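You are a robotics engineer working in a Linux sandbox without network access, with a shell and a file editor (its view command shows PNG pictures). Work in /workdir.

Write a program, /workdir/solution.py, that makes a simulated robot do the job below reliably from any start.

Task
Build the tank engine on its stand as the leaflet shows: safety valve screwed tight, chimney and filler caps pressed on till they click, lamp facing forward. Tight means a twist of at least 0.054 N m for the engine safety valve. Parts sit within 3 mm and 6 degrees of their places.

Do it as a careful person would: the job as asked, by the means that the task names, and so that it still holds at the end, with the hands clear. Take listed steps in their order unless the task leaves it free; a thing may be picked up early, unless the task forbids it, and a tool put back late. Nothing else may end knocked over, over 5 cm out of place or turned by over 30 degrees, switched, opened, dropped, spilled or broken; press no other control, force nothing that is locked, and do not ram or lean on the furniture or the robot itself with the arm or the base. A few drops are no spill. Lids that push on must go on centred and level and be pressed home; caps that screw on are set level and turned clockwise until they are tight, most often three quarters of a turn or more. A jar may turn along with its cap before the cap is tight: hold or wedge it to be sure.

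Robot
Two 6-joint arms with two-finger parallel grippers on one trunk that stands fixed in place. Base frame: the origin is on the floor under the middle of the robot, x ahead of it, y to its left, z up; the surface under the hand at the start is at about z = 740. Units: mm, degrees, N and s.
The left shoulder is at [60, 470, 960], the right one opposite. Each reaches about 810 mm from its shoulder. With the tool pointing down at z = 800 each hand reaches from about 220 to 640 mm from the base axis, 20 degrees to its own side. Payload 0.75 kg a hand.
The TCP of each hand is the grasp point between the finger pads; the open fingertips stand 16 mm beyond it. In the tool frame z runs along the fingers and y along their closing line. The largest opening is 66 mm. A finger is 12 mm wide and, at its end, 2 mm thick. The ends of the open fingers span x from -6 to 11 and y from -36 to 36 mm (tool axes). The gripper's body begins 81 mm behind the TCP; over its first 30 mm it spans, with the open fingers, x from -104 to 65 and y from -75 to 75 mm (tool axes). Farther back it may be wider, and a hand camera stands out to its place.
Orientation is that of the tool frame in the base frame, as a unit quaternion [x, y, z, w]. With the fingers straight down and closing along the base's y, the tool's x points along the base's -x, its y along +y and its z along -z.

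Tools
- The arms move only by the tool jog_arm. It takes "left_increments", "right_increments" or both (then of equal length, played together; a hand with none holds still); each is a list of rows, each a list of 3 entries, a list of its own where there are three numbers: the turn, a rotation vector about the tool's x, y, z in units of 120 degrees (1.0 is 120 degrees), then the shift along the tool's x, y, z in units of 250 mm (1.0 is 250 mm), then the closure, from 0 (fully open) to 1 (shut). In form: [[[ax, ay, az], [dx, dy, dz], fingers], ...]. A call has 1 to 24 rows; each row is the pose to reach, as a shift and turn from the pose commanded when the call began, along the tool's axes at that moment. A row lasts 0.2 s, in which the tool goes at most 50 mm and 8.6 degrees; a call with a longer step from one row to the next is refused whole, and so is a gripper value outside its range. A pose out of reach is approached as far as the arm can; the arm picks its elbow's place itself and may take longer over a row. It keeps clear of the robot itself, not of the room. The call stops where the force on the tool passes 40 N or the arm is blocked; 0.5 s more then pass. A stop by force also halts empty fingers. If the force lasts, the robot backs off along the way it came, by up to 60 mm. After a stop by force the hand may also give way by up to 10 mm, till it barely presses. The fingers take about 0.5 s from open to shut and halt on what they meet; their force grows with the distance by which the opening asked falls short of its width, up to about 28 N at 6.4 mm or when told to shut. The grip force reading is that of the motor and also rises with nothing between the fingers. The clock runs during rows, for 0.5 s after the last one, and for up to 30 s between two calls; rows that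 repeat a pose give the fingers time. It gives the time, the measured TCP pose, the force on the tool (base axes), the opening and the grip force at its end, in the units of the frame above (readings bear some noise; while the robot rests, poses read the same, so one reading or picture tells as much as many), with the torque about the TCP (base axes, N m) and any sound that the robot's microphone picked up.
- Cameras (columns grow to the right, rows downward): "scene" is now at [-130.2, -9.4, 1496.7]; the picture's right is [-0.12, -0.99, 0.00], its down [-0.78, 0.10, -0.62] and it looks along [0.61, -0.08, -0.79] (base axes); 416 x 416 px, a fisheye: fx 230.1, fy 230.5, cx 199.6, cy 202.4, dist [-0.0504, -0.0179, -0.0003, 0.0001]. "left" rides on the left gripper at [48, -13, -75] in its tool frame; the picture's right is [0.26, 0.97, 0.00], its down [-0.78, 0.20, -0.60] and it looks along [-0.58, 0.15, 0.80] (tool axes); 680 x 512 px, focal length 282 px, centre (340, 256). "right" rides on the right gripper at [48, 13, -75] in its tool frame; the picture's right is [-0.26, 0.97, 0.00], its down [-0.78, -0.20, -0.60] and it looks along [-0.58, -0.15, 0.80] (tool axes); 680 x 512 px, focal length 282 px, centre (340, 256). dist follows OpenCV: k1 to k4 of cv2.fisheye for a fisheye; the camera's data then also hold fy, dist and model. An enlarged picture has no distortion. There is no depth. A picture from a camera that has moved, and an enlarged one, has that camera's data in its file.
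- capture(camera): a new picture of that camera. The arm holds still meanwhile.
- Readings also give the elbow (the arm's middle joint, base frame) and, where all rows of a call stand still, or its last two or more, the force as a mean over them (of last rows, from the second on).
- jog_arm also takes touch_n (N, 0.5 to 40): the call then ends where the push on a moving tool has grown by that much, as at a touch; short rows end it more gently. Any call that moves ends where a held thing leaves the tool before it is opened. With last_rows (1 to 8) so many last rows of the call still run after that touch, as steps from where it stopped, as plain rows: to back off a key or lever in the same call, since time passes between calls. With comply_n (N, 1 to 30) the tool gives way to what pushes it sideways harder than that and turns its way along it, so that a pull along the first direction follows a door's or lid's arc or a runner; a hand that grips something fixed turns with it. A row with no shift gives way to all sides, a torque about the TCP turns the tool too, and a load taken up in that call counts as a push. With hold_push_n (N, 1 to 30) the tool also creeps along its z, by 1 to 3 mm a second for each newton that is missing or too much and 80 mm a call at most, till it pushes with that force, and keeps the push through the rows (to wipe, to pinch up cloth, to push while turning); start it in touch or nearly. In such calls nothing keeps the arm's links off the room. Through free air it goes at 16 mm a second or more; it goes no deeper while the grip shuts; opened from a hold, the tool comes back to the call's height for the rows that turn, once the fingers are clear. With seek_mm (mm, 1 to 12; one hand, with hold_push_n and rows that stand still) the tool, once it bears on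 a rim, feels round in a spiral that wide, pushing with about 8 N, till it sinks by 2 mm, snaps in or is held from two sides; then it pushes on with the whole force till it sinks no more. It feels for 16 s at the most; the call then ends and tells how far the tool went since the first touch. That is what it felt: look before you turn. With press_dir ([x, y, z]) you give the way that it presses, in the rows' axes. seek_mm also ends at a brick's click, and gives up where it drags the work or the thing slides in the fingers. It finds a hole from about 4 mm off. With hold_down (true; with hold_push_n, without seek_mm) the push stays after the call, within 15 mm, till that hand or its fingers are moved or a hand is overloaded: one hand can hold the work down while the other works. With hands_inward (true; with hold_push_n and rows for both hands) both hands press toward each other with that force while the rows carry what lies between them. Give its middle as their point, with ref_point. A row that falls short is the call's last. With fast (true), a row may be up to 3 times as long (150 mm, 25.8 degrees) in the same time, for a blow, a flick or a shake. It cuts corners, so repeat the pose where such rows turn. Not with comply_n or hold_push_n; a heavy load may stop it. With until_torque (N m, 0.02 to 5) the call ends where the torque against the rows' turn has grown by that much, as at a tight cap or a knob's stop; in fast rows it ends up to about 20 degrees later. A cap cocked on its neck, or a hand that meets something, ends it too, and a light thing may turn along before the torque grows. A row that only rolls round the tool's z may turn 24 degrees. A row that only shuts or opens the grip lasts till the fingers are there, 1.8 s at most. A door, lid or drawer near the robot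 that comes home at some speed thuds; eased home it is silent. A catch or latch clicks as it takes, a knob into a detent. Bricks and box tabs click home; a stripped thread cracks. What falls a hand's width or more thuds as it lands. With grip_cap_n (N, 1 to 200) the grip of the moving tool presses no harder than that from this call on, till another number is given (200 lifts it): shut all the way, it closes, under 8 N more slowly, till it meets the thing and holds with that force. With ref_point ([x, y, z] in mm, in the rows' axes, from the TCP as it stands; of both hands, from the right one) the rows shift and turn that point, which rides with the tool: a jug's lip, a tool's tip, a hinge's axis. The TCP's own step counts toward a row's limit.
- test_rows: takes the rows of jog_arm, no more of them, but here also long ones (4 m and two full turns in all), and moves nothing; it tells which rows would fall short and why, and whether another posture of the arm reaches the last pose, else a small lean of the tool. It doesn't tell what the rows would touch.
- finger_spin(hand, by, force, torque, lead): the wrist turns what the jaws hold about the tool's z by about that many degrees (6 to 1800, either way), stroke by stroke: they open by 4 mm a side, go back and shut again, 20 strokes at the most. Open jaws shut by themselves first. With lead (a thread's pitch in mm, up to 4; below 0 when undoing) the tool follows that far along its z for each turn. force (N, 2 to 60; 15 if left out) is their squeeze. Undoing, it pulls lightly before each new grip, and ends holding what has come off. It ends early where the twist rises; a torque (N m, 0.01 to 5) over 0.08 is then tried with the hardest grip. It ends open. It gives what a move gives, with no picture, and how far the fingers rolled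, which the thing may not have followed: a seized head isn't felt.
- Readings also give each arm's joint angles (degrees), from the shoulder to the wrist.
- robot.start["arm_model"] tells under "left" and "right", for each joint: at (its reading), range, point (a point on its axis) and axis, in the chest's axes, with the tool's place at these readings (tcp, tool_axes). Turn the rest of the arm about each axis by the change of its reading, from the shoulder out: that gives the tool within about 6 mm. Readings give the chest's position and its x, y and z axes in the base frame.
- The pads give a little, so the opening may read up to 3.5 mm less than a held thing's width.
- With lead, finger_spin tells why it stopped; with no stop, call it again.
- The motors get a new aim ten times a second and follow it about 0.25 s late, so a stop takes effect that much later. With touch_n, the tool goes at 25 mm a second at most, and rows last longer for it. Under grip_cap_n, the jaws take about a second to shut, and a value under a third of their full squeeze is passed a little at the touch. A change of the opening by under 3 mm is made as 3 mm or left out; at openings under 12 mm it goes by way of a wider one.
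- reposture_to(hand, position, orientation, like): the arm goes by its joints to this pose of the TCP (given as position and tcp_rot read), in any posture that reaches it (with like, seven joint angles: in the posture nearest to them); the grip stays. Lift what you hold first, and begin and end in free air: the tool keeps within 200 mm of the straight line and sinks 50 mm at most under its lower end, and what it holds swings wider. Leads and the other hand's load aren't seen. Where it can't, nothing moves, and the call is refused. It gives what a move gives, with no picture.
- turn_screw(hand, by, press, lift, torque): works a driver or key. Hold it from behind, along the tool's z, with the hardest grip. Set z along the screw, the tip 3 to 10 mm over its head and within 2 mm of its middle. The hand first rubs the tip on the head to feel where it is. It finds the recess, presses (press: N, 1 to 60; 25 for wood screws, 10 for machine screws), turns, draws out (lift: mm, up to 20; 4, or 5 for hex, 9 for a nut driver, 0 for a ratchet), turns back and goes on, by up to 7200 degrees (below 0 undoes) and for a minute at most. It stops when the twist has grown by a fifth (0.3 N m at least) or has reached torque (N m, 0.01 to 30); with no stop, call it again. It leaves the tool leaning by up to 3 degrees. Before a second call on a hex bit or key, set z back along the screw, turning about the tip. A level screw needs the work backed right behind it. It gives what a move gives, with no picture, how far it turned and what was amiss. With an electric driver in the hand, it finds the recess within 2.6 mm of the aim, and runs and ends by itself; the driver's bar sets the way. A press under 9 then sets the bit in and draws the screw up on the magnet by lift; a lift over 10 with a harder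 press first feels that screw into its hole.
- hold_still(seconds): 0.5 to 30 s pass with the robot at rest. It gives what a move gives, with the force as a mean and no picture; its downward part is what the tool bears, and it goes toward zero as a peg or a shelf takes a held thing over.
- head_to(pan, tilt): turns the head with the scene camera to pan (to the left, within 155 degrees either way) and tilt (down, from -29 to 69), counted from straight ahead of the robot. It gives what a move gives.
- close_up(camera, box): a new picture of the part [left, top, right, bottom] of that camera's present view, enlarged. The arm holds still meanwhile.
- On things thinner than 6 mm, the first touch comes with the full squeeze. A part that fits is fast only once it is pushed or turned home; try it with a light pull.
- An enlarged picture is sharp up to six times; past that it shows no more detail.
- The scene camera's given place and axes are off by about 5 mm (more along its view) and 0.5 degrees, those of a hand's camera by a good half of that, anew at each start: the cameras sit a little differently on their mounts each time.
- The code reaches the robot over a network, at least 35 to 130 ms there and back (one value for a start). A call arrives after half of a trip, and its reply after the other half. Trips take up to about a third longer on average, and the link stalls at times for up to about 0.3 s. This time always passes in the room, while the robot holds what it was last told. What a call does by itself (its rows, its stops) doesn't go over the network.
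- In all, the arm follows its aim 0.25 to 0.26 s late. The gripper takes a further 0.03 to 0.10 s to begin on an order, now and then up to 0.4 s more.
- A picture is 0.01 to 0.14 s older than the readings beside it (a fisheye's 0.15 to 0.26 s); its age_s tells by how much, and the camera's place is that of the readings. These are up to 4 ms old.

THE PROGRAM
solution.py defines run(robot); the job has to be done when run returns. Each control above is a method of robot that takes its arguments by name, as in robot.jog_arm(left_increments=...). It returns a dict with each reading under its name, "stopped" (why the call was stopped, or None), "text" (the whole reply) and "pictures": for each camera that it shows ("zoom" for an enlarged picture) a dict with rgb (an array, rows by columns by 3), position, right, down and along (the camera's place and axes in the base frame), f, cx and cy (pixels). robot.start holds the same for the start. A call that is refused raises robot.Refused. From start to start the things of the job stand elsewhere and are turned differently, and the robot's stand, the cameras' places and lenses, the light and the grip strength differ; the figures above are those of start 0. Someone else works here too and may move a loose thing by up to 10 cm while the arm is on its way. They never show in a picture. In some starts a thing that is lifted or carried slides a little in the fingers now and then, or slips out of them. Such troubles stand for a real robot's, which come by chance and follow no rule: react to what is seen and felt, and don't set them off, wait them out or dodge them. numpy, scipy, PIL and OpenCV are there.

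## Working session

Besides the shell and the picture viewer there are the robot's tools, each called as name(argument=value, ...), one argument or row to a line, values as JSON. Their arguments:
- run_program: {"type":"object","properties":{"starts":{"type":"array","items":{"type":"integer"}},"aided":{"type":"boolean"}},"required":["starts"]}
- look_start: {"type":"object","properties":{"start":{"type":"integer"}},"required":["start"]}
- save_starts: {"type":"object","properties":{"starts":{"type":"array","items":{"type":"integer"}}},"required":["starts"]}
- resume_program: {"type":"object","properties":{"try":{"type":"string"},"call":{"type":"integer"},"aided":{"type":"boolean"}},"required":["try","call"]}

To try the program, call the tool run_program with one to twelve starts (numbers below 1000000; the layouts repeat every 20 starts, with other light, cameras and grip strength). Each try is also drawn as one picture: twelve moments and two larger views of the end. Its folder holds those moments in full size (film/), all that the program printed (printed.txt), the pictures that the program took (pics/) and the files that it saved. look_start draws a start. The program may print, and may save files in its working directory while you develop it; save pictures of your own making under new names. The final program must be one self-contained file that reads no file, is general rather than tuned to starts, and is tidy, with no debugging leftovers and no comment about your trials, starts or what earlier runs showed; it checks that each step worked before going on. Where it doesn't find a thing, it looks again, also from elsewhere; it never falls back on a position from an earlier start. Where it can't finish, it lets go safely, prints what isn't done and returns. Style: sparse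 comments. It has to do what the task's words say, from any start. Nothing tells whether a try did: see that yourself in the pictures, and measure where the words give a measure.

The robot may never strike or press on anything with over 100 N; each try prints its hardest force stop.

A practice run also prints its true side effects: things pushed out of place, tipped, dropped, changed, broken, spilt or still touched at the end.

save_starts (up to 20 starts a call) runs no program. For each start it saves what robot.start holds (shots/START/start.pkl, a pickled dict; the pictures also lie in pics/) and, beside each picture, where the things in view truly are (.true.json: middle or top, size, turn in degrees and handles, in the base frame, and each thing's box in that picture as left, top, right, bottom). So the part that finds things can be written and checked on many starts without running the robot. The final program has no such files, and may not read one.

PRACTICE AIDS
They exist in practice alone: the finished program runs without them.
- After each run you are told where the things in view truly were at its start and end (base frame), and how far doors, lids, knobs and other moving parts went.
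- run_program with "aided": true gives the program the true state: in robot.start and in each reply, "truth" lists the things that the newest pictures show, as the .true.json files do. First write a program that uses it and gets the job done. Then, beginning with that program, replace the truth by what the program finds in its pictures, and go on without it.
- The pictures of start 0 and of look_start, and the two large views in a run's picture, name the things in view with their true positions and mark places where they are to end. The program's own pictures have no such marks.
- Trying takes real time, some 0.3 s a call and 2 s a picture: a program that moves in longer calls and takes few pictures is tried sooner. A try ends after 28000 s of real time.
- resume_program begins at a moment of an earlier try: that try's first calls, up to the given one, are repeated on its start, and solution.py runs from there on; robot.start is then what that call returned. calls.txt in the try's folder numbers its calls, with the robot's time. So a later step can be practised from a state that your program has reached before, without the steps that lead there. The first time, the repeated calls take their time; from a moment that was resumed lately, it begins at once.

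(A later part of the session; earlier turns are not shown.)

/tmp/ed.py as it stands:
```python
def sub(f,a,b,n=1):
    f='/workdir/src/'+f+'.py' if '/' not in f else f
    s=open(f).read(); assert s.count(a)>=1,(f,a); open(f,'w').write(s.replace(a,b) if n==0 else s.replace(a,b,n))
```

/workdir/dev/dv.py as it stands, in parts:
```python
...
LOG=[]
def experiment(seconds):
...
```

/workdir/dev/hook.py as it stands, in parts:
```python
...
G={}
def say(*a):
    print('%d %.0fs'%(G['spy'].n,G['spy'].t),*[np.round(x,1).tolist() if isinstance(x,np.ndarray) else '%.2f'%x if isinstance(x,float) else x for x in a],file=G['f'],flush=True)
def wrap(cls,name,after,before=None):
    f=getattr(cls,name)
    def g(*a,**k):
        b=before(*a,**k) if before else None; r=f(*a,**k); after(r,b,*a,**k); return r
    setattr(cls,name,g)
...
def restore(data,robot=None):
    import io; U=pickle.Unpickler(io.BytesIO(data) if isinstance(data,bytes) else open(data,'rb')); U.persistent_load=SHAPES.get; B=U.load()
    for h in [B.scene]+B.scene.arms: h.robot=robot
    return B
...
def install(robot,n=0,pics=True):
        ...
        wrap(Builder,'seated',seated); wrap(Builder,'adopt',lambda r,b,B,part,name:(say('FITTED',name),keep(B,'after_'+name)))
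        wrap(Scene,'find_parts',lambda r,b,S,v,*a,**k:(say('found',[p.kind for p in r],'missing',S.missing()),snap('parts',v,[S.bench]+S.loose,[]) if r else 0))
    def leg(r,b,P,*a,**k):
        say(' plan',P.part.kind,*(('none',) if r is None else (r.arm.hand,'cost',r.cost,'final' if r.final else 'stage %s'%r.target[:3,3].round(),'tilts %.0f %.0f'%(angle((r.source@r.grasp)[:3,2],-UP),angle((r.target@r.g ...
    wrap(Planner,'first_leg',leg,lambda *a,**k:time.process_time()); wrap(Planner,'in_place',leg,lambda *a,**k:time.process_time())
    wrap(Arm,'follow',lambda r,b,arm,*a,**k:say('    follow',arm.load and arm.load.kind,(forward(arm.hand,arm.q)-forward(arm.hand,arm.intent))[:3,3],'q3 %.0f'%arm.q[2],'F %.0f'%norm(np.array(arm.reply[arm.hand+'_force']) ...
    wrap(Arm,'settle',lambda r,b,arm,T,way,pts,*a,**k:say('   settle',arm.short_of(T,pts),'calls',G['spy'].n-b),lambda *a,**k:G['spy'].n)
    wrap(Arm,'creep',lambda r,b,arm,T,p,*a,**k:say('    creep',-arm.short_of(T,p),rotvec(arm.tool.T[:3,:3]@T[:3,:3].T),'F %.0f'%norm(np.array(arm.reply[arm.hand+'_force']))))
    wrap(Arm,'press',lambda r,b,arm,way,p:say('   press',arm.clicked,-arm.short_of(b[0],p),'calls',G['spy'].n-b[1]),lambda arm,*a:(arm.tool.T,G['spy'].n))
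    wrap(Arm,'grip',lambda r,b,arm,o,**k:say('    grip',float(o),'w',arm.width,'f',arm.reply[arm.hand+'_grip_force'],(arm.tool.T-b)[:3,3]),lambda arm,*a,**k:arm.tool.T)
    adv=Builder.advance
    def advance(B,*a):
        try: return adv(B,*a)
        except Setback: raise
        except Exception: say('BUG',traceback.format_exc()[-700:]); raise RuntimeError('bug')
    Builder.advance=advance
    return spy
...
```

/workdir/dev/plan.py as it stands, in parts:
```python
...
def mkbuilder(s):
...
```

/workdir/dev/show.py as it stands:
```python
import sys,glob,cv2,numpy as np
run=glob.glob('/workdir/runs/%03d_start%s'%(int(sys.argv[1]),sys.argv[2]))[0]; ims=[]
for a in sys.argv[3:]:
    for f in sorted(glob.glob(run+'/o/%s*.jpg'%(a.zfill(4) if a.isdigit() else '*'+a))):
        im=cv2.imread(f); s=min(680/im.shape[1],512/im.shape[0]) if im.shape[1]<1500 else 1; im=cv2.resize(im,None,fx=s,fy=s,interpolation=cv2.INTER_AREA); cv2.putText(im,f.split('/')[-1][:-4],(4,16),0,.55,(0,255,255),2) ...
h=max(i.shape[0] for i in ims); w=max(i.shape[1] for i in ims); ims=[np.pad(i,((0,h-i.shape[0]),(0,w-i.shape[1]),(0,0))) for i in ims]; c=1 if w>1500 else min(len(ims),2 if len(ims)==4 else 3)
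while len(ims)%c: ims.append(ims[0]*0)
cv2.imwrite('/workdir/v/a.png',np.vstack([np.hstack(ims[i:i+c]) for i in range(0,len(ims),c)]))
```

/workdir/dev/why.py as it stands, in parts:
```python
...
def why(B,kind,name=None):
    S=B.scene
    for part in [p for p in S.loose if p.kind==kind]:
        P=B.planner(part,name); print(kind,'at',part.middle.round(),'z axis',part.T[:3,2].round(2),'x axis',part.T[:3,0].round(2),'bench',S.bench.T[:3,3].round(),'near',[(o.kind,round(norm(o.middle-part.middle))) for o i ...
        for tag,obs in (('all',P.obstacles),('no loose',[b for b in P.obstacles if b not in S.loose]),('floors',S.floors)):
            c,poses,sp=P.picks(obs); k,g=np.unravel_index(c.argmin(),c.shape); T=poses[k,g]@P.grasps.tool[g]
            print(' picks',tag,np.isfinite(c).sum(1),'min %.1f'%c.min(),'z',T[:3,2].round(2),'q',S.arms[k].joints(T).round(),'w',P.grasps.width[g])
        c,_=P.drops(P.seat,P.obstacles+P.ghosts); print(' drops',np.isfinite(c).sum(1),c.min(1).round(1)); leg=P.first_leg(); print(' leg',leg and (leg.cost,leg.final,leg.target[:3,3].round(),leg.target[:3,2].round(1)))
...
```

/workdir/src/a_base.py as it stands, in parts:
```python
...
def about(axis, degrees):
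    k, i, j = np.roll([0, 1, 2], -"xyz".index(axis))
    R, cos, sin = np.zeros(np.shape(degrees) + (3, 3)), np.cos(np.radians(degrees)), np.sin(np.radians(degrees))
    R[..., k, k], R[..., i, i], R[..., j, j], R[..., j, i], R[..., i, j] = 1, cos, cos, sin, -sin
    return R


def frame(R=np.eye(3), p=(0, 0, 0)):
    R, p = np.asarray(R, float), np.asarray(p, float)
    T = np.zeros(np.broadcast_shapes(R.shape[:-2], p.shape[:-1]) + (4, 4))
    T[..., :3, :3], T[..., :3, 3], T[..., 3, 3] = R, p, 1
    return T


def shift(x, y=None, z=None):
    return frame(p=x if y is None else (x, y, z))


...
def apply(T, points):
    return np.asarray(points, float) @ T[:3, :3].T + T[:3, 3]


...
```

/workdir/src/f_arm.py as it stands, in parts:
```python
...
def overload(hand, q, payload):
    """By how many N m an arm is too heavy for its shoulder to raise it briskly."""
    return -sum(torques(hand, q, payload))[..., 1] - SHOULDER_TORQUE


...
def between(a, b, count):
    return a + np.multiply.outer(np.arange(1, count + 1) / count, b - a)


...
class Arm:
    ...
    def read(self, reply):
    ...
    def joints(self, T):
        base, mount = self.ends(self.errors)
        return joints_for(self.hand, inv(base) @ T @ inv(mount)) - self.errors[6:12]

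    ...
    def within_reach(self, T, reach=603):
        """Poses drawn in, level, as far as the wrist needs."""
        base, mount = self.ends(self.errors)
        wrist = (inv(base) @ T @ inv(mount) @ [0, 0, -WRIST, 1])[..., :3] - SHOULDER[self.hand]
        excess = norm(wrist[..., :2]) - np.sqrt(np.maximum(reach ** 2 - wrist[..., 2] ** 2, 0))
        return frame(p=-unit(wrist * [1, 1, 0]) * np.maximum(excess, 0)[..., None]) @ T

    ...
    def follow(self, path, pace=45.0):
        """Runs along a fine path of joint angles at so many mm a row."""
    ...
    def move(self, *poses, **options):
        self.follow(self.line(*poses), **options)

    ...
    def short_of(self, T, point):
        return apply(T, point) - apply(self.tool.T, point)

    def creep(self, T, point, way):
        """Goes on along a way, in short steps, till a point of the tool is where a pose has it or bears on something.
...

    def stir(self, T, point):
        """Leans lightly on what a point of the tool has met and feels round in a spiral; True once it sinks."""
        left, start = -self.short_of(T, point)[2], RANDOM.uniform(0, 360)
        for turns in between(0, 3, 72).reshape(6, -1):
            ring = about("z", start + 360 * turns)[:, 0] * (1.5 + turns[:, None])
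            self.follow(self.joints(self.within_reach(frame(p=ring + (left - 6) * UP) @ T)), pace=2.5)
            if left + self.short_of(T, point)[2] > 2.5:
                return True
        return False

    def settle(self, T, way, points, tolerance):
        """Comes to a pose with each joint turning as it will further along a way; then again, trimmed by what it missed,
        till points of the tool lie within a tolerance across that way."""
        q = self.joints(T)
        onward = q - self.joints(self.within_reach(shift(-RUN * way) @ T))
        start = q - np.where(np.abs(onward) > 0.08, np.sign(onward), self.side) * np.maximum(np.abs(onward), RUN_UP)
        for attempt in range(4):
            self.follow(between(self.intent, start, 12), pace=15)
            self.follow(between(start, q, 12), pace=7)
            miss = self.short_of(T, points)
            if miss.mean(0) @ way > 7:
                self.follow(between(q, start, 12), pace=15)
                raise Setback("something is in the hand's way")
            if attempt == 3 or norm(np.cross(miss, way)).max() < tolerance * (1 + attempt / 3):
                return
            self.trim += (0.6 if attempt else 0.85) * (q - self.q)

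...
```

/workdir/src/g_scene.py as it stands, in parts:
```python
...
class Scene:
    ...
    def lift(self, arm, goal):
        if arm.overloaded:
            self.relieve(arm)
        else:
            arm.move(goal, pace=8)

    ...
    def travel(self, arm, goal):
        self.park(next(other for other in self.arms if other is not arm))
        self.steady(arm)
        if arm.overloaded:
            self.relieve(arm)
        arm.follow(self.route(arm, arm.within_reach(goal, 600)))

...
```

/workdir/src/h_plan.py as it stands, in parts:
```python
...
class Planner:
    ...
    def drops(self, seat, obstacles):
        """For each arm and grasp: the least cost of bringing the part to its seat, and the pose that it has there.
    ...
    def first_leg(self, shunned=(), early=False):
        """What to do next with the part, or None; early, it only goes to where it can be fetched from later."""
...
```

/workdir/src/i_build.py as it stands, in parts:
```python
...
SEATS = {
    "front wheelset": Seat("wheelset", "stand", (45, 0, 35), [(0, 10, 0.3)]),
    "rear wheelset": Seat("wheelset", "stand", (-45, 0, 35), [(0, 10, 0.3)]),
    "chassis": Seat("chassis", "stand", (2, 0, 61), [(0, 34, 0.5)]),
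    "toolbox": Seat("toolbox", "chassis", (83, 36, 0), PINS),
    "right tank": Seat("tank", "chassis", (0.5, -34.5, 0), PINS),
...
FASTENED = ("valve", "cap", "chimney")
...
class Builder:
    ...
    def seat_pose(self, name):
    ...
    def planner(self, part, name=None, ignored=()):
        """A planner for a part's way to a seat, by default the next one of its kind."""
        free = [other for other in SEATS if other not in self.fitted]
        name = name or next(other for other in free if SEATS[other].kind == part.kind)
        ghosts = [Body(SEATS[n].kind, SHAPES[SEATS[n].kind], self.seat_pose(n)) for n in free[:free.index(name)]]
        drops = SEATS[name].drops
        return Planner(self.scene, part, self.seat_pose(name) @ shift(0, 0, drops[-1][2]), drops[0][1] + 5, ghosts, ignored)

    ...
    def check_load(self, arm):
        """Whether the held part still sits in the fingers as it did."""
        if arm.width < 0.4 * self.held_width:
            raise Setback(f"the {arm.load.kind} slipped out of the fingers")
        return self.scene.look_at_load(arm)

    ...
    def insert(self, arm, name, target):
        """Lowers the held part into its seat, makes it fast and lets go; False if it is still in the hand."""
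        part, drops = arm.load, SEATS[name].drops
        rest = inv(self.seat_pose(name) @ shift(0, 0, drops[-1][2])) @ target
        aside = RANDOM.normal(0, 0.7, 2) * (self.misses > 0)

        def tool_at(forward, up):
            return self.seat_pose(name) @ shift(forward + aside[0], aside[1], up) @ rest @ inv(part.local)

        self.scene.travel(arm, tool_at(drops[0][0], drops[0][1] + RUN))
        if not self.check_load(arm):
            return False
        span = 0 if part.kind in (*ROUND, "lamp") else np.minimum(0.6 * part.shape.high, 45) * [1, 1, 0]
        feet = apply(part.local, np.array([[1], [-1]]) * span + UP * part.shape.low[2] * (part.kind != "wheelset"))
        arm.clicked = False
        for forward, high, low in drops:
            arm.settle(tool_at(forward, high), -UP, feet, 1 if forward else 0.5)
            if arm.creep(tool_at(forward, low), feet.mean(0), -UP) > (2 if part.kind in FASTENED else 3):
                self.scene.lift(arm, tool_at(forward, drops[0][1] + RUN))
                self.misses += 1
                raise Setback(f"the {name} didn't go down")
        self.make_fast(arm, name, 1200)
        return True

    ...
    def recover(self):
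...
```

View /workdir/v/a.png

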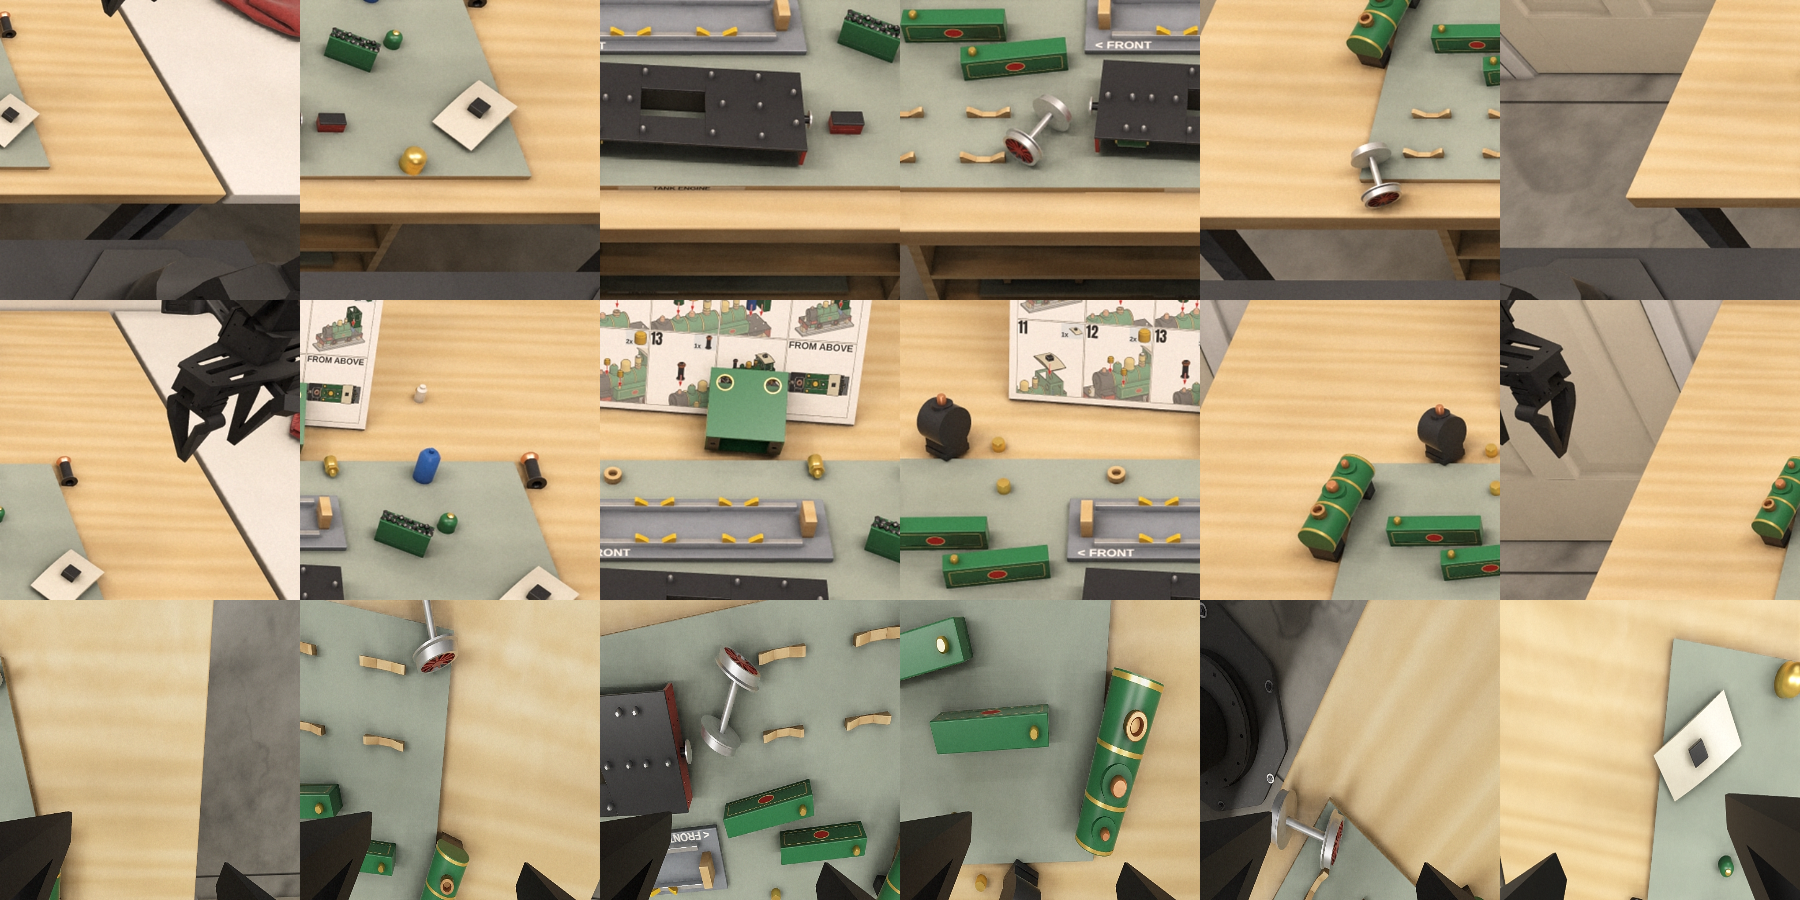

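```bash
cd /workdir && python3 - <<'E'
import sys; sys.path.insert(0,'/tmp')
from ed import sub
sub('h_plan','''               + [((s * 21.25, 0, 77), X, 2.5, 3) for s in SIDES],''','''               + [((s * 21.25, 0, 77), X, 2.5, 3) for s in SIDES] + [((x, s * 43, 21.4), Z, 42.8, 4) for x in (-4, 0, 4) for s in SIDES],''')
E
timeout 300 python3 dev/plan.py 16 & timeout 200 python3 - <<'E'
import sys; sys.path.insert(0,'/workdir/dev')
from plan import *
from why import why
for s,k,n in ((14,'lamp','lamp'),(9,'boiler','boiler'),(17,'valve','safety valve'),(4,'lamp','lamp')):
    B=mkbuilder(s); why(B,k,n)
E
wait
```

```text
lamp at [661. -94. 747.] z axis [1.   0.02 0.01] x axis [-0.03  0.96  0.26] bench [ 530. -180.  749.] near [('smokebox', 62), ('chimney', 65)]
 picks all [0 7] min 12.7 z [ 0.52  0.25 -0.81] q [  33.   68.   41.   -8.   36. -167.] w 16
 picks no loose [0 7] min 12.7 z [ 0.52  0.25 -0.81] q [  33.   68.   41.   -8.   36. -167.] w 16
 picks floors [0 7] min 12.7 z [ 0.52  0.25 -0.81] q [  33.   68.   41.   -8.   36. -167.] w 16
 drops [160 419] [1.2 0.4]
 leg (np.float64(37.72374155386598), False, array([ 301., -120.,  747.]), array([ 0., -1., -0.]))
boiler at [750. 218. 774.] z axis [0. 0. 1.] x axis [ 0.55  0.84 -0.  ] bench [530. -80. 749.] near []
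 picks all [71  0] min 22.9 z [ 0.62 -0.45 -0.64] q [ -17.   56.   61.  -47.   20. -122.] w 16
 picks no loose [105   0] min 22.2 z [ 0.73 -0.54 -0.42] q [ -16.   57.   71. -120.   21.  -49.] w 16
 picks floors [105   0] min 22.2 z [ 0.73 -0.54 -0.42] q [ -16.   57.   71. -120.   21.  -49.] w 16
 drops [ 39 529] [12.4  0.3]
 leg (np.float64(36.23474954407643), False, array([411., 105., 806.]), array([-0.9, -0.5,  0. ]))
valve at [669.  84. 748.] z axis [0.99 0.13 0.05] x axis [ 0.13 -0.99  0.01] bench [530. -80. 749.] near [('smokebox', 119)]
 picks all [22  0] min 12.8 z [ 0.51 -0.45 -0.73] q [ -30.   69.   42.  -16.   28. -158.] w 16.0
 picks no loose [19  0] min 9.5 z [ 0.71 -0.22 -0.67] q [-36.  68.  46.  38.  24. 131.] w 16.0
 picks floors [19  0] min 9.5 z [ 0.71 -0.22 -0.67] q [-36.  68.  46.  38.  24. 131.] w 16.0
 drops [ 20 180] [9.4 0.8]
 leg (np.float64(24.61062571102768), False, array([390.,  96., 757.]), array([-0.9, -0.5, -0. ]))
lamp at [ 554. -528.  748.] z axis [-0.27  0.96  0.04] x axis [0.92 0.25 0.3 ] bench [ 480. -130.  749.] near [('gas tank', 66)]
 picks all [  0 157] min 2.7 z [ 0.03  0.05 -1.  ] q [-8. 44. 82.  4. 53. 64.] w 16
 picks no loose [  0 204] min 2.7 z [ 0.03  0.05 -1.  ] q [-8. 44. 82.  4. 53. 64.] w 16
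 picks floors [  0 204] min 2.7 z [ 0.03  0.05 -1.  ] q [-8. 44. 82.  4. 53. 64.] w 16
 drops [457 401] [0.5 0.4]
 leg (np.float64(21.919373389005603), False, array([ 465., -359.,  756.]), array([-0.4, -0.9,  0. ]))
{'chassis': 132, 'cab': 1418, 'boiler': 6036, 'tank': 2136, 'roof': 998, 'smokebox': 3864, 'bunker': 576, 'gas tank': 216, 'wheelset': 14, 'chimney': 486, 'steam dome': 72, 'toolbox': 432, 'sand dome': 72, 'valve': 444, 'lamp': 6326, 'cap': 888} 4.616959078000001
16 [530. -80.] 66s cab:R15/54/40,R3/34/55 rightfill:L21/15/15,R15/30/24
```

```bash
cd /workdir && python3 - <<'E'
import sys; sys.path.insert(0,'/tmp')
from ed import sub
s=open('src/f_arm.py').read(); i=s.index('    def stir('); j=s.index('    def settle(')
s=s[:i]+'''    def stir(self, T, point):
        """Leans lightly on what a point of the tool has met above a pose, and feels round in a spiral; True once it sinks."""
        height, start = -self.short_of(T, point)[2], RANDOM.uniform(0, 360)
        for turns in between(0, 3, 72).reshape(6, -1):
            ring = about("z", start + 360 * turns)[:, 0] * (1.5 + turns[:, None])
            self.follow(self.joints(self.within_reach(frame(p=ring + (height - 6) * UP) @ T)), pace=2.5)
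            if -self.short_of(T, point)[2] < max(height - 3, 1.5):
                self.move(shift(-self.short_of(T, point) - UP) @ T, pace=2.5)
                return True
        return False

    def lower(self, T, point, tolerance):
        """Creeps down to a pose, feeling for the way where it meets something; False if it stays too high."""
        for attempt in range(3):
            if self.creep(T, point, -UP) < tolerance:
                return True
            if attempt == 2 or not self.stir(T, point):
                return False

'''+s[j:]
open('src/f_arm.py','w').write(s)
sub('i_build','if arm.creep(tool_at(forward, low), feet.mean(0), -UP) > (2 if part.kind in FASTENED else 3):','if not arm.lower(tool_at(forward, low), feet.mean(0), 2 if part.kind in FASTENED else 3):')
sub('/workdir/dev/hook.py',"    wrap(Arm,'press',","    wrap(Arm,'stir',lambda r,b,arm,T,p:say('   STIR',r,-arm.short_of(T,p),'calls',G['spy'].n-b),lambda *a:G['spy'].n)\n    wrap(Scene,'relieve',lambda r,b,S,arm:say('   RELIEVE',b,arm.q,overload(arm.hand,b,arm.payload),overload(arm.hand,arm.q,arm.payload)),lambda S,arm:arm.q)\n    wrap(Arm,'press',")
sub('/workdir/dev/hook.py',"; raise RuntimeError('bug')","; raise")
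E
grep -nE "load (chassis|tank)|didn't" runs/029_start8/trace.txt | cut -c1-120 | head; grep -nE "load (chassis|lamp)|didn't" runs/029_start2/trace.txt | cut -c1-120 | head -5; ls runs/029_start8/s | sed -n 25,60p | tr '\n' ' '; sed -n '150,156p' runs/029_start8/calls.txt | cut -c1-100
```

```text
129:150 178s   load chassis True m 0.78 sh 0.48 [-0.3, -0.1, -0.1, -0.4, 0.0, -0.0] w 30.00 truth-me [-1.1, -8.4, -1.8] 
132:152 180s   load chassis True m 0.83 sh 0.48 [0.1, -0.1, 0.5, 0.9, 0.0, 0.1] w 29.60 truth-me [-0.4, -8.5, -0.6] t0 y
144:164 196s >>> chassis: the chassis didn't go down
147:166 198s   load chassis True m 0.84 sh 0.48 [-0.3, 0.1, -0.5, -0.9, -1.1, -0.3] w 29.60 truth-me [-0.6, -7.5, -1.2] 
208:233 286s   load tank True m 0.80 sh 1.00 [-0.6, 1.0, 0.3, -2.3, 0.8, -2.3] w 20.40 truth-me [-1.2, -10.2, 0.3] t0 y1
211:235 290s   load tank True m 0.77 sh 1.00 [0.2, -0.0, -0.4, -0.0, -0.7, 0.1] w 20.40 truth-me [0.6, -8.7, -0.6] t5 y-
223:247 307s >>> right tank: the right tank didn't go down
226:249 308s   load tank True m 0.78 sh 1.00 [0.0, -0.2, -0.2, -0.0, -0.4, 0.4] w 20.40 truth-me [0.7, -8.9, -0.0] t5 y-
253:276 347s   load tank True m 0.82 sh 1.00 [-0.4, -0.0, 0.1, 2.2, 0.4, 0.8] w 20.40 truth-me [-0.5, -8.5, -0.8] t0 y-9
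256:278 351s   load tank True m 0.79 sh 1.00 [-0.0, 0.1, 0.2, 0.3, -0.5, 0.3] w 20.40 truth-me [-0.3, -8.9, -1.1] t1 y-9
126:148 193s   load chassis True m 0.82 sh 0.49 [-0.2, 0.2, 0.0, -0.2, -0.2, 0.1] w 29.80 truth-me [9.8, 4.9, -0.3] t0 y
129:150 195s   load chassis True m 0.84 sh 0.49 [-0.0, 0.0, 0.0, 0.2, 0.1, 0.0] w 29.80 truth-me [10.9, 4.9, 0.3] t0 y-8
141:163 213s >>> chassis: the chassis didn't go down
144:165 214s   load chassis True m 0.83 sh 0.49 [-0.1, -0.1, -0.2, 0.4, -0.6, -0.1] w 29.80 truth-me [10.5, 5.6, -0.1] t
301:322 451s   load lamp True m 0.69 sh 0.90 [-0.5, 0.8, 0.3, -0.2, 0.1, 0.5] w 12.50 truth-me [9.4, 6.4, -0.3] t0 y139.
0108_look.pkl 0109_after_frontwheelset.pkl 0111_look.pkl 0115_look.pkl 0126_look.pkl 0129_look.pkl 0139_look.pkl 0140_after_rearwheelset.pkl 0144_look.pkl 0150_look.pkl 0152_look.pkl 0166_look.pkl 0184_look.pkl 0187_after_chassis.pkl 0187_look.pkl 0190_look.pkl 0199_look.pkl 0202_look.pkl 0216_look.pkl 0219_look.pkl 0220_after_toolbox.pkl 0223_look.pkl 0233_look.pkl 0235_look.pkl 0249_look.pkl 0262_look.pkl 0266_look.pkl 0267_after_righttank.pkl 0270_look.pkl 0276_look.pkl 0278_look.pkl 0286_look.pkl 0288_look.pkl 0289_after_lefttank.pkl 0292_look.pkl 0299_look.pkl 150 177.9 s capture
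151 180.2 s jog_arm
152 180.2 s capture
153 181.5 s jog_arm
154 183.1 s jog_arm
155 184.4 s jog_arm
156 186.0 s jog_arm
```

```bash
cd /workdir && cat > solution.py <<'E'
import sys; sys.path.insert(0,'/workdir/dev')
from hook import *
@experiment(900)
def run(robot):
    t=robot.start['time_s']; n,name=(152,'chassis') if t<200 else (235,'right tank')
    B=G['B']=restore('/workdir/runs/029_start8/s/%04d_look.pkl'%n,install(robot,n)); LOG.append(G['spy'].texts); S=B.scene
    arm=next(a for a in S.arms if a.load); part=arm.load; drops=SEATS[name].drops
    leg=B.planner(part,name).first_leg(); rest=inv(B.seat_pose(name)@shift(0,0,drops[-1][2]))@leg.target
    for aside in [(0,0),(0,2),(0,-2),(0,3.2),(0,-3.2),(3,0),(-3,0),(2.5,2.5),(-2.5,-2.5),(0,0)]:
        def tool_at(up): return B.seat_pose(name)@shift(aside[0],aside[1],up)@rest@inv(part.local)
        try:
            S.travel(arm,tool_at(drops[0][1]+RUN)); B.check_load(arm)
            span=np.minimum(0.6*part.shape.high,45)*[1,1,0]; feet=apply(part.local,np.array([[1],[-1]])*span+UP*part.shape.low[2])
            arm.settle(tool_at(drops[0][1]),-UP,feet,.5); k=G['spy'].n
            ok=arm.lower(tool_at(drops[0][2]),feet.mean(0),3)
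            print(aside,ok,'calls',G['spy'].n-k,'off',(inv(B.seat_pose(name))@part.T)[:3,3].round(1),'ov %.1f'%overload(arm.hand,arm.q,arm.payload))
            say('RESULT',aside,ok)
            S.lift(arm,shift(0,0,drops[0][1]+RUN)@arm.tool.T)
        except Setback as e: print(aside,str(e)[:100]); B.recover()
E
```

```text
(no output)
```

resume_program(
  try="029_start8",
  call=152,
  aided=true,
)

```text
start 8: the program ran to its end; ended at 615 s after 228 calls; force stops 0; side effects: lo frames is still touched; picture: runs/030_start8/film.png
truly, at the start (base frame, mm): wheelset middle [463.0, 314.0, 770.0], turned -15.0 degrees; wheelset middle [353.0, 181.0, 770.0], turned -100.0 degrees; engine chassis middle [350.0, -28.0, 770.0], turned -94.0 degrees; side tank middle [410.0, 245.0, 767.0], turned -90.0 degrees; side tank middle [317.0, 342.0, 767.0], turned 177.0 degrees; smokebox middle [570.0, -3.0, 784.0], turned 162.0 degrees; engine boiler middle [576.0, 297.0, 782.0], turned -55.0 degrees; gas tank middle [491.0, -447.0, 753.0], turned -178.0 degrees; engine cab middle [710.0, -260.0, 782.0], turned -177.0 degrees; coal bunker middle [286.0, -288.0, 767.0], turned -90.0 degrees; cab roof middle [367.0, -391.0, 761.0], turned -33.0 degrees; steam dome middle [264.0, -209.0, 757.0], turned 103.0 degrees; sand dome middle [455.0, -276.0, 760.0], turned -5.0 degrees; head lamp middle [540.0, -278.0, 761.0], turned 137.0 degrees; footplate toolbox middle [449.0, -327.0, 758.0], turned 21.0 degrees; engine safety valve middle [560.0, 60.0, 767.0], turned -90.0 degrees
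truly, at the end (base frame, mm): wheelset middle [481.0, 15.0, 784.0], turned -89.0 degrees; wheelset middle [480.0, -75.0, 784.0], turned -90.0 degrees; engine chassis middle [316.0, -89.0, 1121.0], turned -71.0 degrees; side tank middle [410.0, 245.0, 767.0], turned -90.0 degrees; side tank middle [317.0, 342.0, 767.0], turned 177.0 degrees; smokebox middle [570.0, -3.0, 784.0], turned 162.0 degrees; engine boiler middle [576.0, 297.0, 782.0], turned -55.0 degrees; gas tank middle [491.0, -447.0, 753.0], turned -178.0 degrees; engine cab middle [710.0, -260.0, 782.0], turned -177.0 degrees; coal bunker middle [286.0, -288.0, 767.0], turned -90.0 degrees; cab roof middle [367.0, -391.0, 761.0], turned -33.0 degrees; steam dome middle [267.0, -209.0, 753.0], turned 104.0 degrees; sand dome middle [455.0, -276.0, 760.0], turned -5.0 degrees; footplate toolbox middle [449.0, -327.0, 758.0], turned 21.0 degrees; engine safety valve middle [560.0, 60.0, 767.0], turned -90.0 degrees; filler cap middle [625.0, 69.0, 746.0], turned -18.0 degrees
(0, 0) True calls 6 off [-0.4 -0.8  0.5] ov 0.9
(0, 2) True calls 12 off [0.5 0.4 0.9] ov 0.8
(0, -2) False calls 15 off [2.3 0.  9.7] ov 0.8
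(0, 3.2) True calls 13 off [1.1 1.1 1.1] ov 0.7
(0, -3.2) False calls 9 off [-1.8 -3.6 24.9] ov 0.7
(3, 0) True calls 9 off [0.9 0.8 0.7] ov 0.8
(-3, 0) True calls 7 off [-0.9  0.3  0.2] ov 0.7
(2.5, 2.5) True calls 16 off [ 2.2 -0.7  0.9] ov 0.8
(-2.5, -2.5) False calls 9 off [-3.3 -5.4 25.5] ov 0.6
(0, 0) True calls 7 off [-0.4  0.4  0.2] ov 0.7
```

```bash
cd /workdir && cat runs/030_start8/trace.txt | cut -c1-200 | sed -n 1,125p
```

```text
152 0s  plan chassis right cost 6.03 final tilts 22 22 w 29.60 0.0s
154 189s     follow chassis [1.6, -1.4, 1.1] q3 22 F 18
155 194s     follow chassis [2.1, -1.7, -0.3] q3 45 F 17
155 194s    RELIEVE [41.5, 41.0, 68.0, 23.5, 57.3, 119.7] [41.2, 22.0, 44.9, 18.7, 113.2, 140.8] 0.67 -2.43
156 196s     follow chassis [3.1, -1.6, 0.6] q3 66 F 4
157 196s    look right [-0.8, 0.1, -0.7, -0.1, -0.0, -0.0]
157 196s   load chassis True m 0.82 sh 0.48 [0.1, -0.1, 0.5, 0.7, -0.0, 0.0] w 29.60 truth-me [0.3, -8.2, -0.5] t0 y-90.0
158 198s     follow chassis [0.8, 0.2, -0.7] q3 67 F 18
159 200s     follow chassis [-0.0, 0.6, 1.3] q3 68 F 2
160 201s     follow chassis [0.1, -0.7, -2.9] q3 66 F 10
161 203s     follow chassis [0.6, -0.7, 1.3] q3 68 F 2
162 205s     follow chassis [-0.1, -0.3, -3.3] q3 66 F 11
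163 206s     follow chassis [1.1, 0.9, 2.6] q3 67 F 3
164 208s     follow chassis [-0.5, -0.2, -3.7] q3 67 F 10
165 210s     follow chassis [-0.3, 1.1, -1.4] q3 68 F 3
165 210s    settle [[0.1, -1.2, 1.0], [0.1, -1.2, 1.2]] calls 8
171 215s     creep [0.7, -0.3, 0.0] [0.3, 0.2, -0.1] F 2
171 215s RESULT (0, 0) True
173 224s     follow chassis [2.1, 0.0, -9.3] q3 25 F 7
174 230s     follow chassis [0.8, -2.8, -0.1] q3 46 F 18
174 230s    RELIEVE [41.5, 45.6, 69.1, 25.0, 51.5, 117.4] [41.2, 25.2, 45.5, 37.9, 119.8, 142.4] 0.90 -2.28
175 232s     follow chassis [2.9, -0.0, 0.8] q3 67 F 2
176 232s   load chassis True m 0.82 sh 0.48 [-0.5, -0.4, 1.2, 1.4, -0.1, 0.6] w 29.60 truth-me [-0.3, -8.5, -0.1] t1 y-90.0
177 234s     follow chassis [0.7, 0.5, 0.9] q3 69 F 18
178 236s     follow chassis [1.2, 1.8, 2.3] q3 69 F 3
179 237s     follow chassis [0.0, -1.3, -4.0] q3 69 F 11
180 239s     follow chassis [0.1, 0.4, 1.0] q3 70 F 4
181 241s     follow chassis [0.8, -1.5, -2.7] q3 69 F 12
182 242s     follow chassis [-0.1, -1.6, 0.3] q3 70 F 3
183 244s     follow chassis [1.4, -0.8, -1.0] q3 68 F 12
184 246s     follow chassis [1.4, 0.6, 1.1] q3 69 F 3
184 246s    settle [[-1.6, -0.7, -1.3], [-1.5, -0.6, -1.2]] calls 8
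187 248s     creep [0.9, 3.3, 28.4] [0.9, -0.3, 0.1] F 10
188 250s     follow chassis [0.6, -0.0, -1.0] q3 69 F 13
189 252s     follow chassis [0.3, 0.2, -0.7] q3 69 F 11
189 252s    STIR True [3.1, 0.2, 19.4] calls 2
194 256s     creep [3.7, 3.3, 7.2] [0.9, -0.4, 0.1] F 16
195 259s     follow chassis [2.1, 1.3, -0.6] q3 71 F 18
196 260s     follow chassis [0.1, 0.5, 0.7] q3 71 F 7
196 260s    STIR True [1.5, 0.5, 0.4] calls 2
196 260s     creep [1.5, 0.5, 0.4] [0.0, 0.1, 0.4] F 7
196 260s RESULT (0, 2) True
198 269s     follow chassis [3.7, 0.4, -19.2] q3 26 F 7
199 275s     follow chassis [0.9, -1.9, -1.1] q3 46 F 18
199 275s    RELIEVE [42.0, 44.8, 70.5, 24.1, 49.7, 117.2] [41.8, 24.4, 45.5, 37.5, 120.5, 144.3] 0.84 -2.41
200 277s     follow chassis [3.5, -0.6, 4.8] q3 67 F 3
201 277s   load chassis True m 0.83 sh 0.48 [-0.4, -0.1, 0.2, 0.3, -0.5, 0.4] w 29.60 truth-me [0.3, -8.4, -0.5] t1 y-90.0
202 279s     follow chassis [0.8, 0.2, -0.7] q3 68 F 18
203 280s     follow chassis [0.9, -0.4, 2.5] q3 70 F 3
204 282s     follow chassis [-2.2, 0.1, -4.4] q3 69 F 11
205 284s     follow chassis [1.4, 2.4, 1.2] q3 69 F 3
206 286s     follow chassis [-1.1, -1.1, -4.5] q3 69 F 12
207 287s     follow chassis [-0.4, -0.8, -0.0] q3 70 F 2
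207 287s    settle [[0.4, 0.7, -0.0], [0.3, 0.7, -0.1]] calls 6
210 290s     creep [2.3, 2.6, 27.5] [0.8, -0.7, 0.1] F 7
211 292s     follow chassis [1.6, 1.5, 5.6] q3 71 F 1
212 294s     follow chassis [-0.0, 0.5, 5.6] q3 70 F 16
213 296s     follow chassis [2.8, 1.3, 5.6] q3 70 F 14
214 298s     follow chassis [0.4, 0.2, 5.5] q3 70 F 18
215 300s     follow chassis [0.4, -2.2, -0.8] q3 71 F 14
216 302s     follow chassis [0.4, -0.9, -0.3] q3 72 F 12
216 302s    STIR True [-3.0, -3.0, 19.6] calls 6
218 303s     creep [-0.8, 0.4, 21.0] [0.7, -0.7, -0.2] F 9
219 305s     follow chassis [-2.0, -0.4, -2.3] q3 70 F 15
220 307s     follow chassis [-1.3, -0.5, -3.2] q3 71 F 17
220 307s    STIR True [-2.6, 0.8, 8.7] calls 2
222 309s     creep [-1.7, 2.5, 9.2] [0.4, -0.5, -0.1] F 11
222 309s RESULT (0, -2) False
224 318s     follow chassis [-0.7, 0.1, 0.3] q3 25 F 9
225 323s     follow chassis [-0.7, -0.3, -1.2] q3 45 F 7
225 323s    RELIEVE [42.2, 43.5, 71.4, 24.2, 48.6, 117.2] [42.2, 23.4, 45.4, 31.6, 117.4, 137.3] 0.78 -2.42
226 326s     follow chassis [-0.7, 1.3, 2.8] q3 70 F 3
227 326s   load chassis True m 0.83 sh 0.49 [-0.0, 0.1, -0.3, -0.4, -1.0, -0.3] w 29.60 truth-me [-0.7, -8.2, -1.0] t1 y-90.0
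228 328s     follow chassis [1.4, -0.1, 1.3] q3 70 F 16
229 329s     follow chassis [2.1, -0.9, 3.5] q3 72 F 3
230 331s     follow chassis [-0.5, 1.6, -3.2] q3 70 F 10
231 332s     follow chassis [-0.0, -0.1, 0.7] q3 71 F 2
231 332s    settle [[0.2, 0.2, -0.6], [0.3, 0.3, -0.4]] calls 4
234 335s     creep [1.4, 3.1, 28.1] [0.7, -0.3, 0.0] F 11
235 337s     follow chassis [-0.5, 2.0, 6.2] q3 71 F 8
236 339s     follow chassis [2.7, -0.4, 5.4] q3 72 F 8
237 341s     follow chassis [0.4, 4.1, 6.5] q3 71 F 11
238 343s     follow chassis [2.5, 0.2, 0.6] q3 72 F 11
239 344s     follow chassis [0.5, -0.4, -1.4] q3 72 F 12
239 344s    STIR True [0.2, 0.8, 20.7] calls 5
244 349s     creep [2.4, 1.3, 0.6] [0.3, -0.5, -0.3] F 5
244 349s RESULT (0, 3.2) True
246 358s     follow chassis [1.1, -1.7, 1.5] q3 22 F 16
248 365s     follow chassis [3.3, -0.8, -0.3] q3 44 F 17
248 365s    RELIEVE [41.9, 43.9, 72.8, 26.1, 46.9, 115.7] [41.6, 24.3, 44.2, 36.0, 118.7, 147.1] 0.74 -2.38
249 368s     follow chassis [0.2, -0.4, 2.2] q3 69 F 3
250 368s   load chassis True m 0.83 sh 0.50 [-0.1, -0.1, 0.0, 0.1, -0.3, -0.0] w 29.60 truth-me [-0.3, -7.8, -0.7] t0 y-90.0
251 369s     follow chassis [0.7, -1.9, 0.1] q3 70 F 16
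252 370s     follow chassis [0.6, 0.9, 2.4] q3 70 F 2
253 372s     follow chassis [-1.4, 0.1, -4.6] q3 69 F 11
254 374s     follow chassis [1.0, 0.6, 0.6] q3 70 F 4
255 375s     follow chassis [0.1, -1.1, -5.5] q3 69 F 11
256 377s     follow chassis [1.5, -0.3, -1.3] q3 70 F 3
257 379s     follow chassis [-1.5, -1.4, -2.0] q3 70 F 10
258 380s     follow chassis [-1.0, 0.2, -0.8] q3 70 F 3
258 380s    settle [[1.0, -0.2, 0.7], [1.2, -0.1, 1.0]] calls 8
261 383s     creep [2.2, 1.1, 25.7] [0.7, -0.4, -0.1] F 7
262 385s     follow chassis [-0.2, 0.0, 4.3] q3 71 F 15
263 387s     follow chassis [3.3, -1.2, 2.9] q3 71 F 11
264 389s     follow chassis [-0.0, 0.7, 3.8] q3 70 F 17
265 391s     follow chassis [3.8, -2.1, 4.0] q3 72 F 7
266 393s     follow chassis [-1.1, -0.5, 3.2] q3 71 F 18
267 396s     follow chassis [4.7, -2.8, 4.1] q3 72 F 10
267 396s    STIR False [0.9, -1.5, 24.4] calls 6
267 396s RESULT (0, -3.2) False
269 405s     follow chassis [0.2, 0.9, -2.4] q3 23 F 19
270 410s     follow chassis [1.0, 0.3, -1.9] q3 45 F 17
270 410s    RELIEVE [41.2, 41.8, 71.9, 25.6, 49.4, 116.1] [41.7, 22.5, 45.0, 36.7, 111.4, 138.0] 0.68 -2.39
271 412s     follow chassis [0.8, 3.7, 3.0] q3 68 F 4
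272 412s   load chassis True m 0.83 sh 0.48 [0.8, 0.5, -1.6, -1.6, -0.3, -0.8] w 29.60 truth-me [-0.6, -8.3, -0.9] t2 y-90.0
273 414s     follow chassis [0.4, 0.6, 0.9] q3 68 F 15
274 415s     follow chassis [0.4, -0.5, -0.2] q3 69 F 4
275 417s     follow chassis [1.7, 0.7, 1.1] q3 67 F 12
276 419s     follow chassis [1.7, 1.5, 3.4] q3 69 F 3
277 420s     follow chassis [-0.9, 0.1, -3.5] q3 68 F 11
278 422s     follow chassis [1.5, -0.2, 0.8] q3 69 F 4
279 424s     follow chassis [-0.7, -0.4, -3.1] q3 68 F 11
280 425s     follow chassis [0.5, -0.5, -0.2] q3 69 F 2
280 425s    settle [[-0.3, 0.4, 0.2], [-0.3, 0.4, 0.4]] calls 8
286 431s     creep [1.1, 0.6, 7.9] [0.7, -0.1, 0.2] F 11
```

```bash
cd /workdir && python3 - <<'E'
import sys; sys.path.insert(0,'/tmp')
from ed import sub
sub('f_arm','between(0, 3, 72).reshape(6, -1):','between(0, 4, 96).reshape(8, -1):')
sub('f_arm','(1.5 + turns[:, None])','(2 + turns[:, None])')
sub('f_arm','for attempt in range(3):\n            if self.creep','for attempt in range(5):\n            if self.creep')
sub('f_arm','if attempt == 2 or not self.stir','if attempt == 4 or not self.stir')
E
python3 dev/show.py 29 8 232 233 235 249
```

```text
(no output)
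```

resume_program(
  try="029_start8",
  call=235,
  aided=true,
)

```text
start 8: the program ran to its end; ended at 533 s after 172 calls; force stops 0; side effects: lo tank1 is still touched; picture: runs/031_start8/film.png
truly, at the start (base frame, mm): wheelset middle [463.0, 314.0, 770.0], turned -15.0 degrees; wheelset middle [353.0, 181.0, 770.0], turned -100.0 degrees; engine chassis middle [350.0, -28.0, 770.0], turned -94.0 degrees; side tank middle [410.0, 245.0, 767.0], turned -90.0 degrees; side tank middle [317.0, 342.0, 767.0], turned 177.0 degrees; smokebox middle [570.0, -3.0, 784.0], turned 162.0 degrees; engine boiler middle [576.0, 297.0, 782.0], turned -55.0 degrees; gas tank middle [491.0, -447.0, 753.0], turned -178.0 degrees; engine cab middle [710.0, -260.0, 782.0], turned -177.0 degrees; coal bunker middle [286.0, -288.0, 767.0], turned -90.0 degrees; cab roof middle [367.0, -391.0, 761.0], turned -33.0 degrees; steam dome middle [264.0, -209.0, 757.0], turned 103.0 degrees; sand dome middle [455.0, -276.0, 760.0], turned -5.0 degrees; head lamp middle [540.0, -278.0, 761.0], turned 137.0 degrees; footplate toolbox middle [449.0, -327.0, 758.0], turned 21.0 degrees; engine safety valve middle [560.0, 60.0, 767.0], turned -90.0 degrees
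truly, at the end (base frame, mm): engine chassis middle [481.0, -29.0, 796.0], turned -90.0 degrees; side tank middle [410.0, 245.0, 767.0], turned -90.0 degrees; side tank middle [513.0, -30.0, 854.0], turned -90.0 degrees; smokebox middle [570.0, -3.0, 784.0], turned 162.0 degrees; engine boiler middle [576.0, 297.0, 782.0], turned -55.0 degrees; gas tank middle [491.0, -447.0, 753.0], turned -178.0 degrees; engine cab middle [710.0, -260.0, 782.0], turned -177.0 degrees; coal bunker middle [286.0, -288.0, 767.0], turned -90.0 degrees; cab roof middle [367.0, -391.0, 761.0], turned -33.0 degrees; steam dome middle [264.0, -209.0, 757.0], turned 103.0 degrees; sand dome middle [455.0, -276.0, 760.0], turned -5.0 degrees; head lamp middle [540.0, -278.0, 761.0], turned 137.0 degrees; footplate toolbox middle [445.0, 54.0, 819.0], turned -90.0 degrees; erecting stand middle [480.0, -30.0, 766.0], turned -90.0 degrees; tank engine board middle [435.0, -30.0, 750.0], turned -90.0 degrees; leaflet middle [781.0, 36.0, 873.0], turned -82.0 degrees
(0, 0) True calls 2 off [0.2 0.3 0.6] ov -0.8
(0, 2) True calls 7 off [-0.2 -0.   1.1] ov -0.8
(0, -2) True calls 6 off [-1.6 -2.9  0.2] ov -0.7
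(0, 3.2) True calls 7 off [0.  1.3 0.5] ov -1.0
(0, -3.2) True calls 13 off [-0.2  0.8  2. ] ov -1.0
(3, 0) True calls 7 off [0.6 1.5 0.6] ov -1.0
(-3, 0) True calls 10 off [-1.4 -0.2  0.7] ov -1.0
(2.5, 2.5) True calls 3 off [0.9 1.2 0. ] ov -1.0
(-2.5, -2.5) False calls 11 off [-11.5  -4.1   7.2] ov -0.7
(0, 0) True calls 10 off [0.2 2.1 0.8] ov -1.0
```

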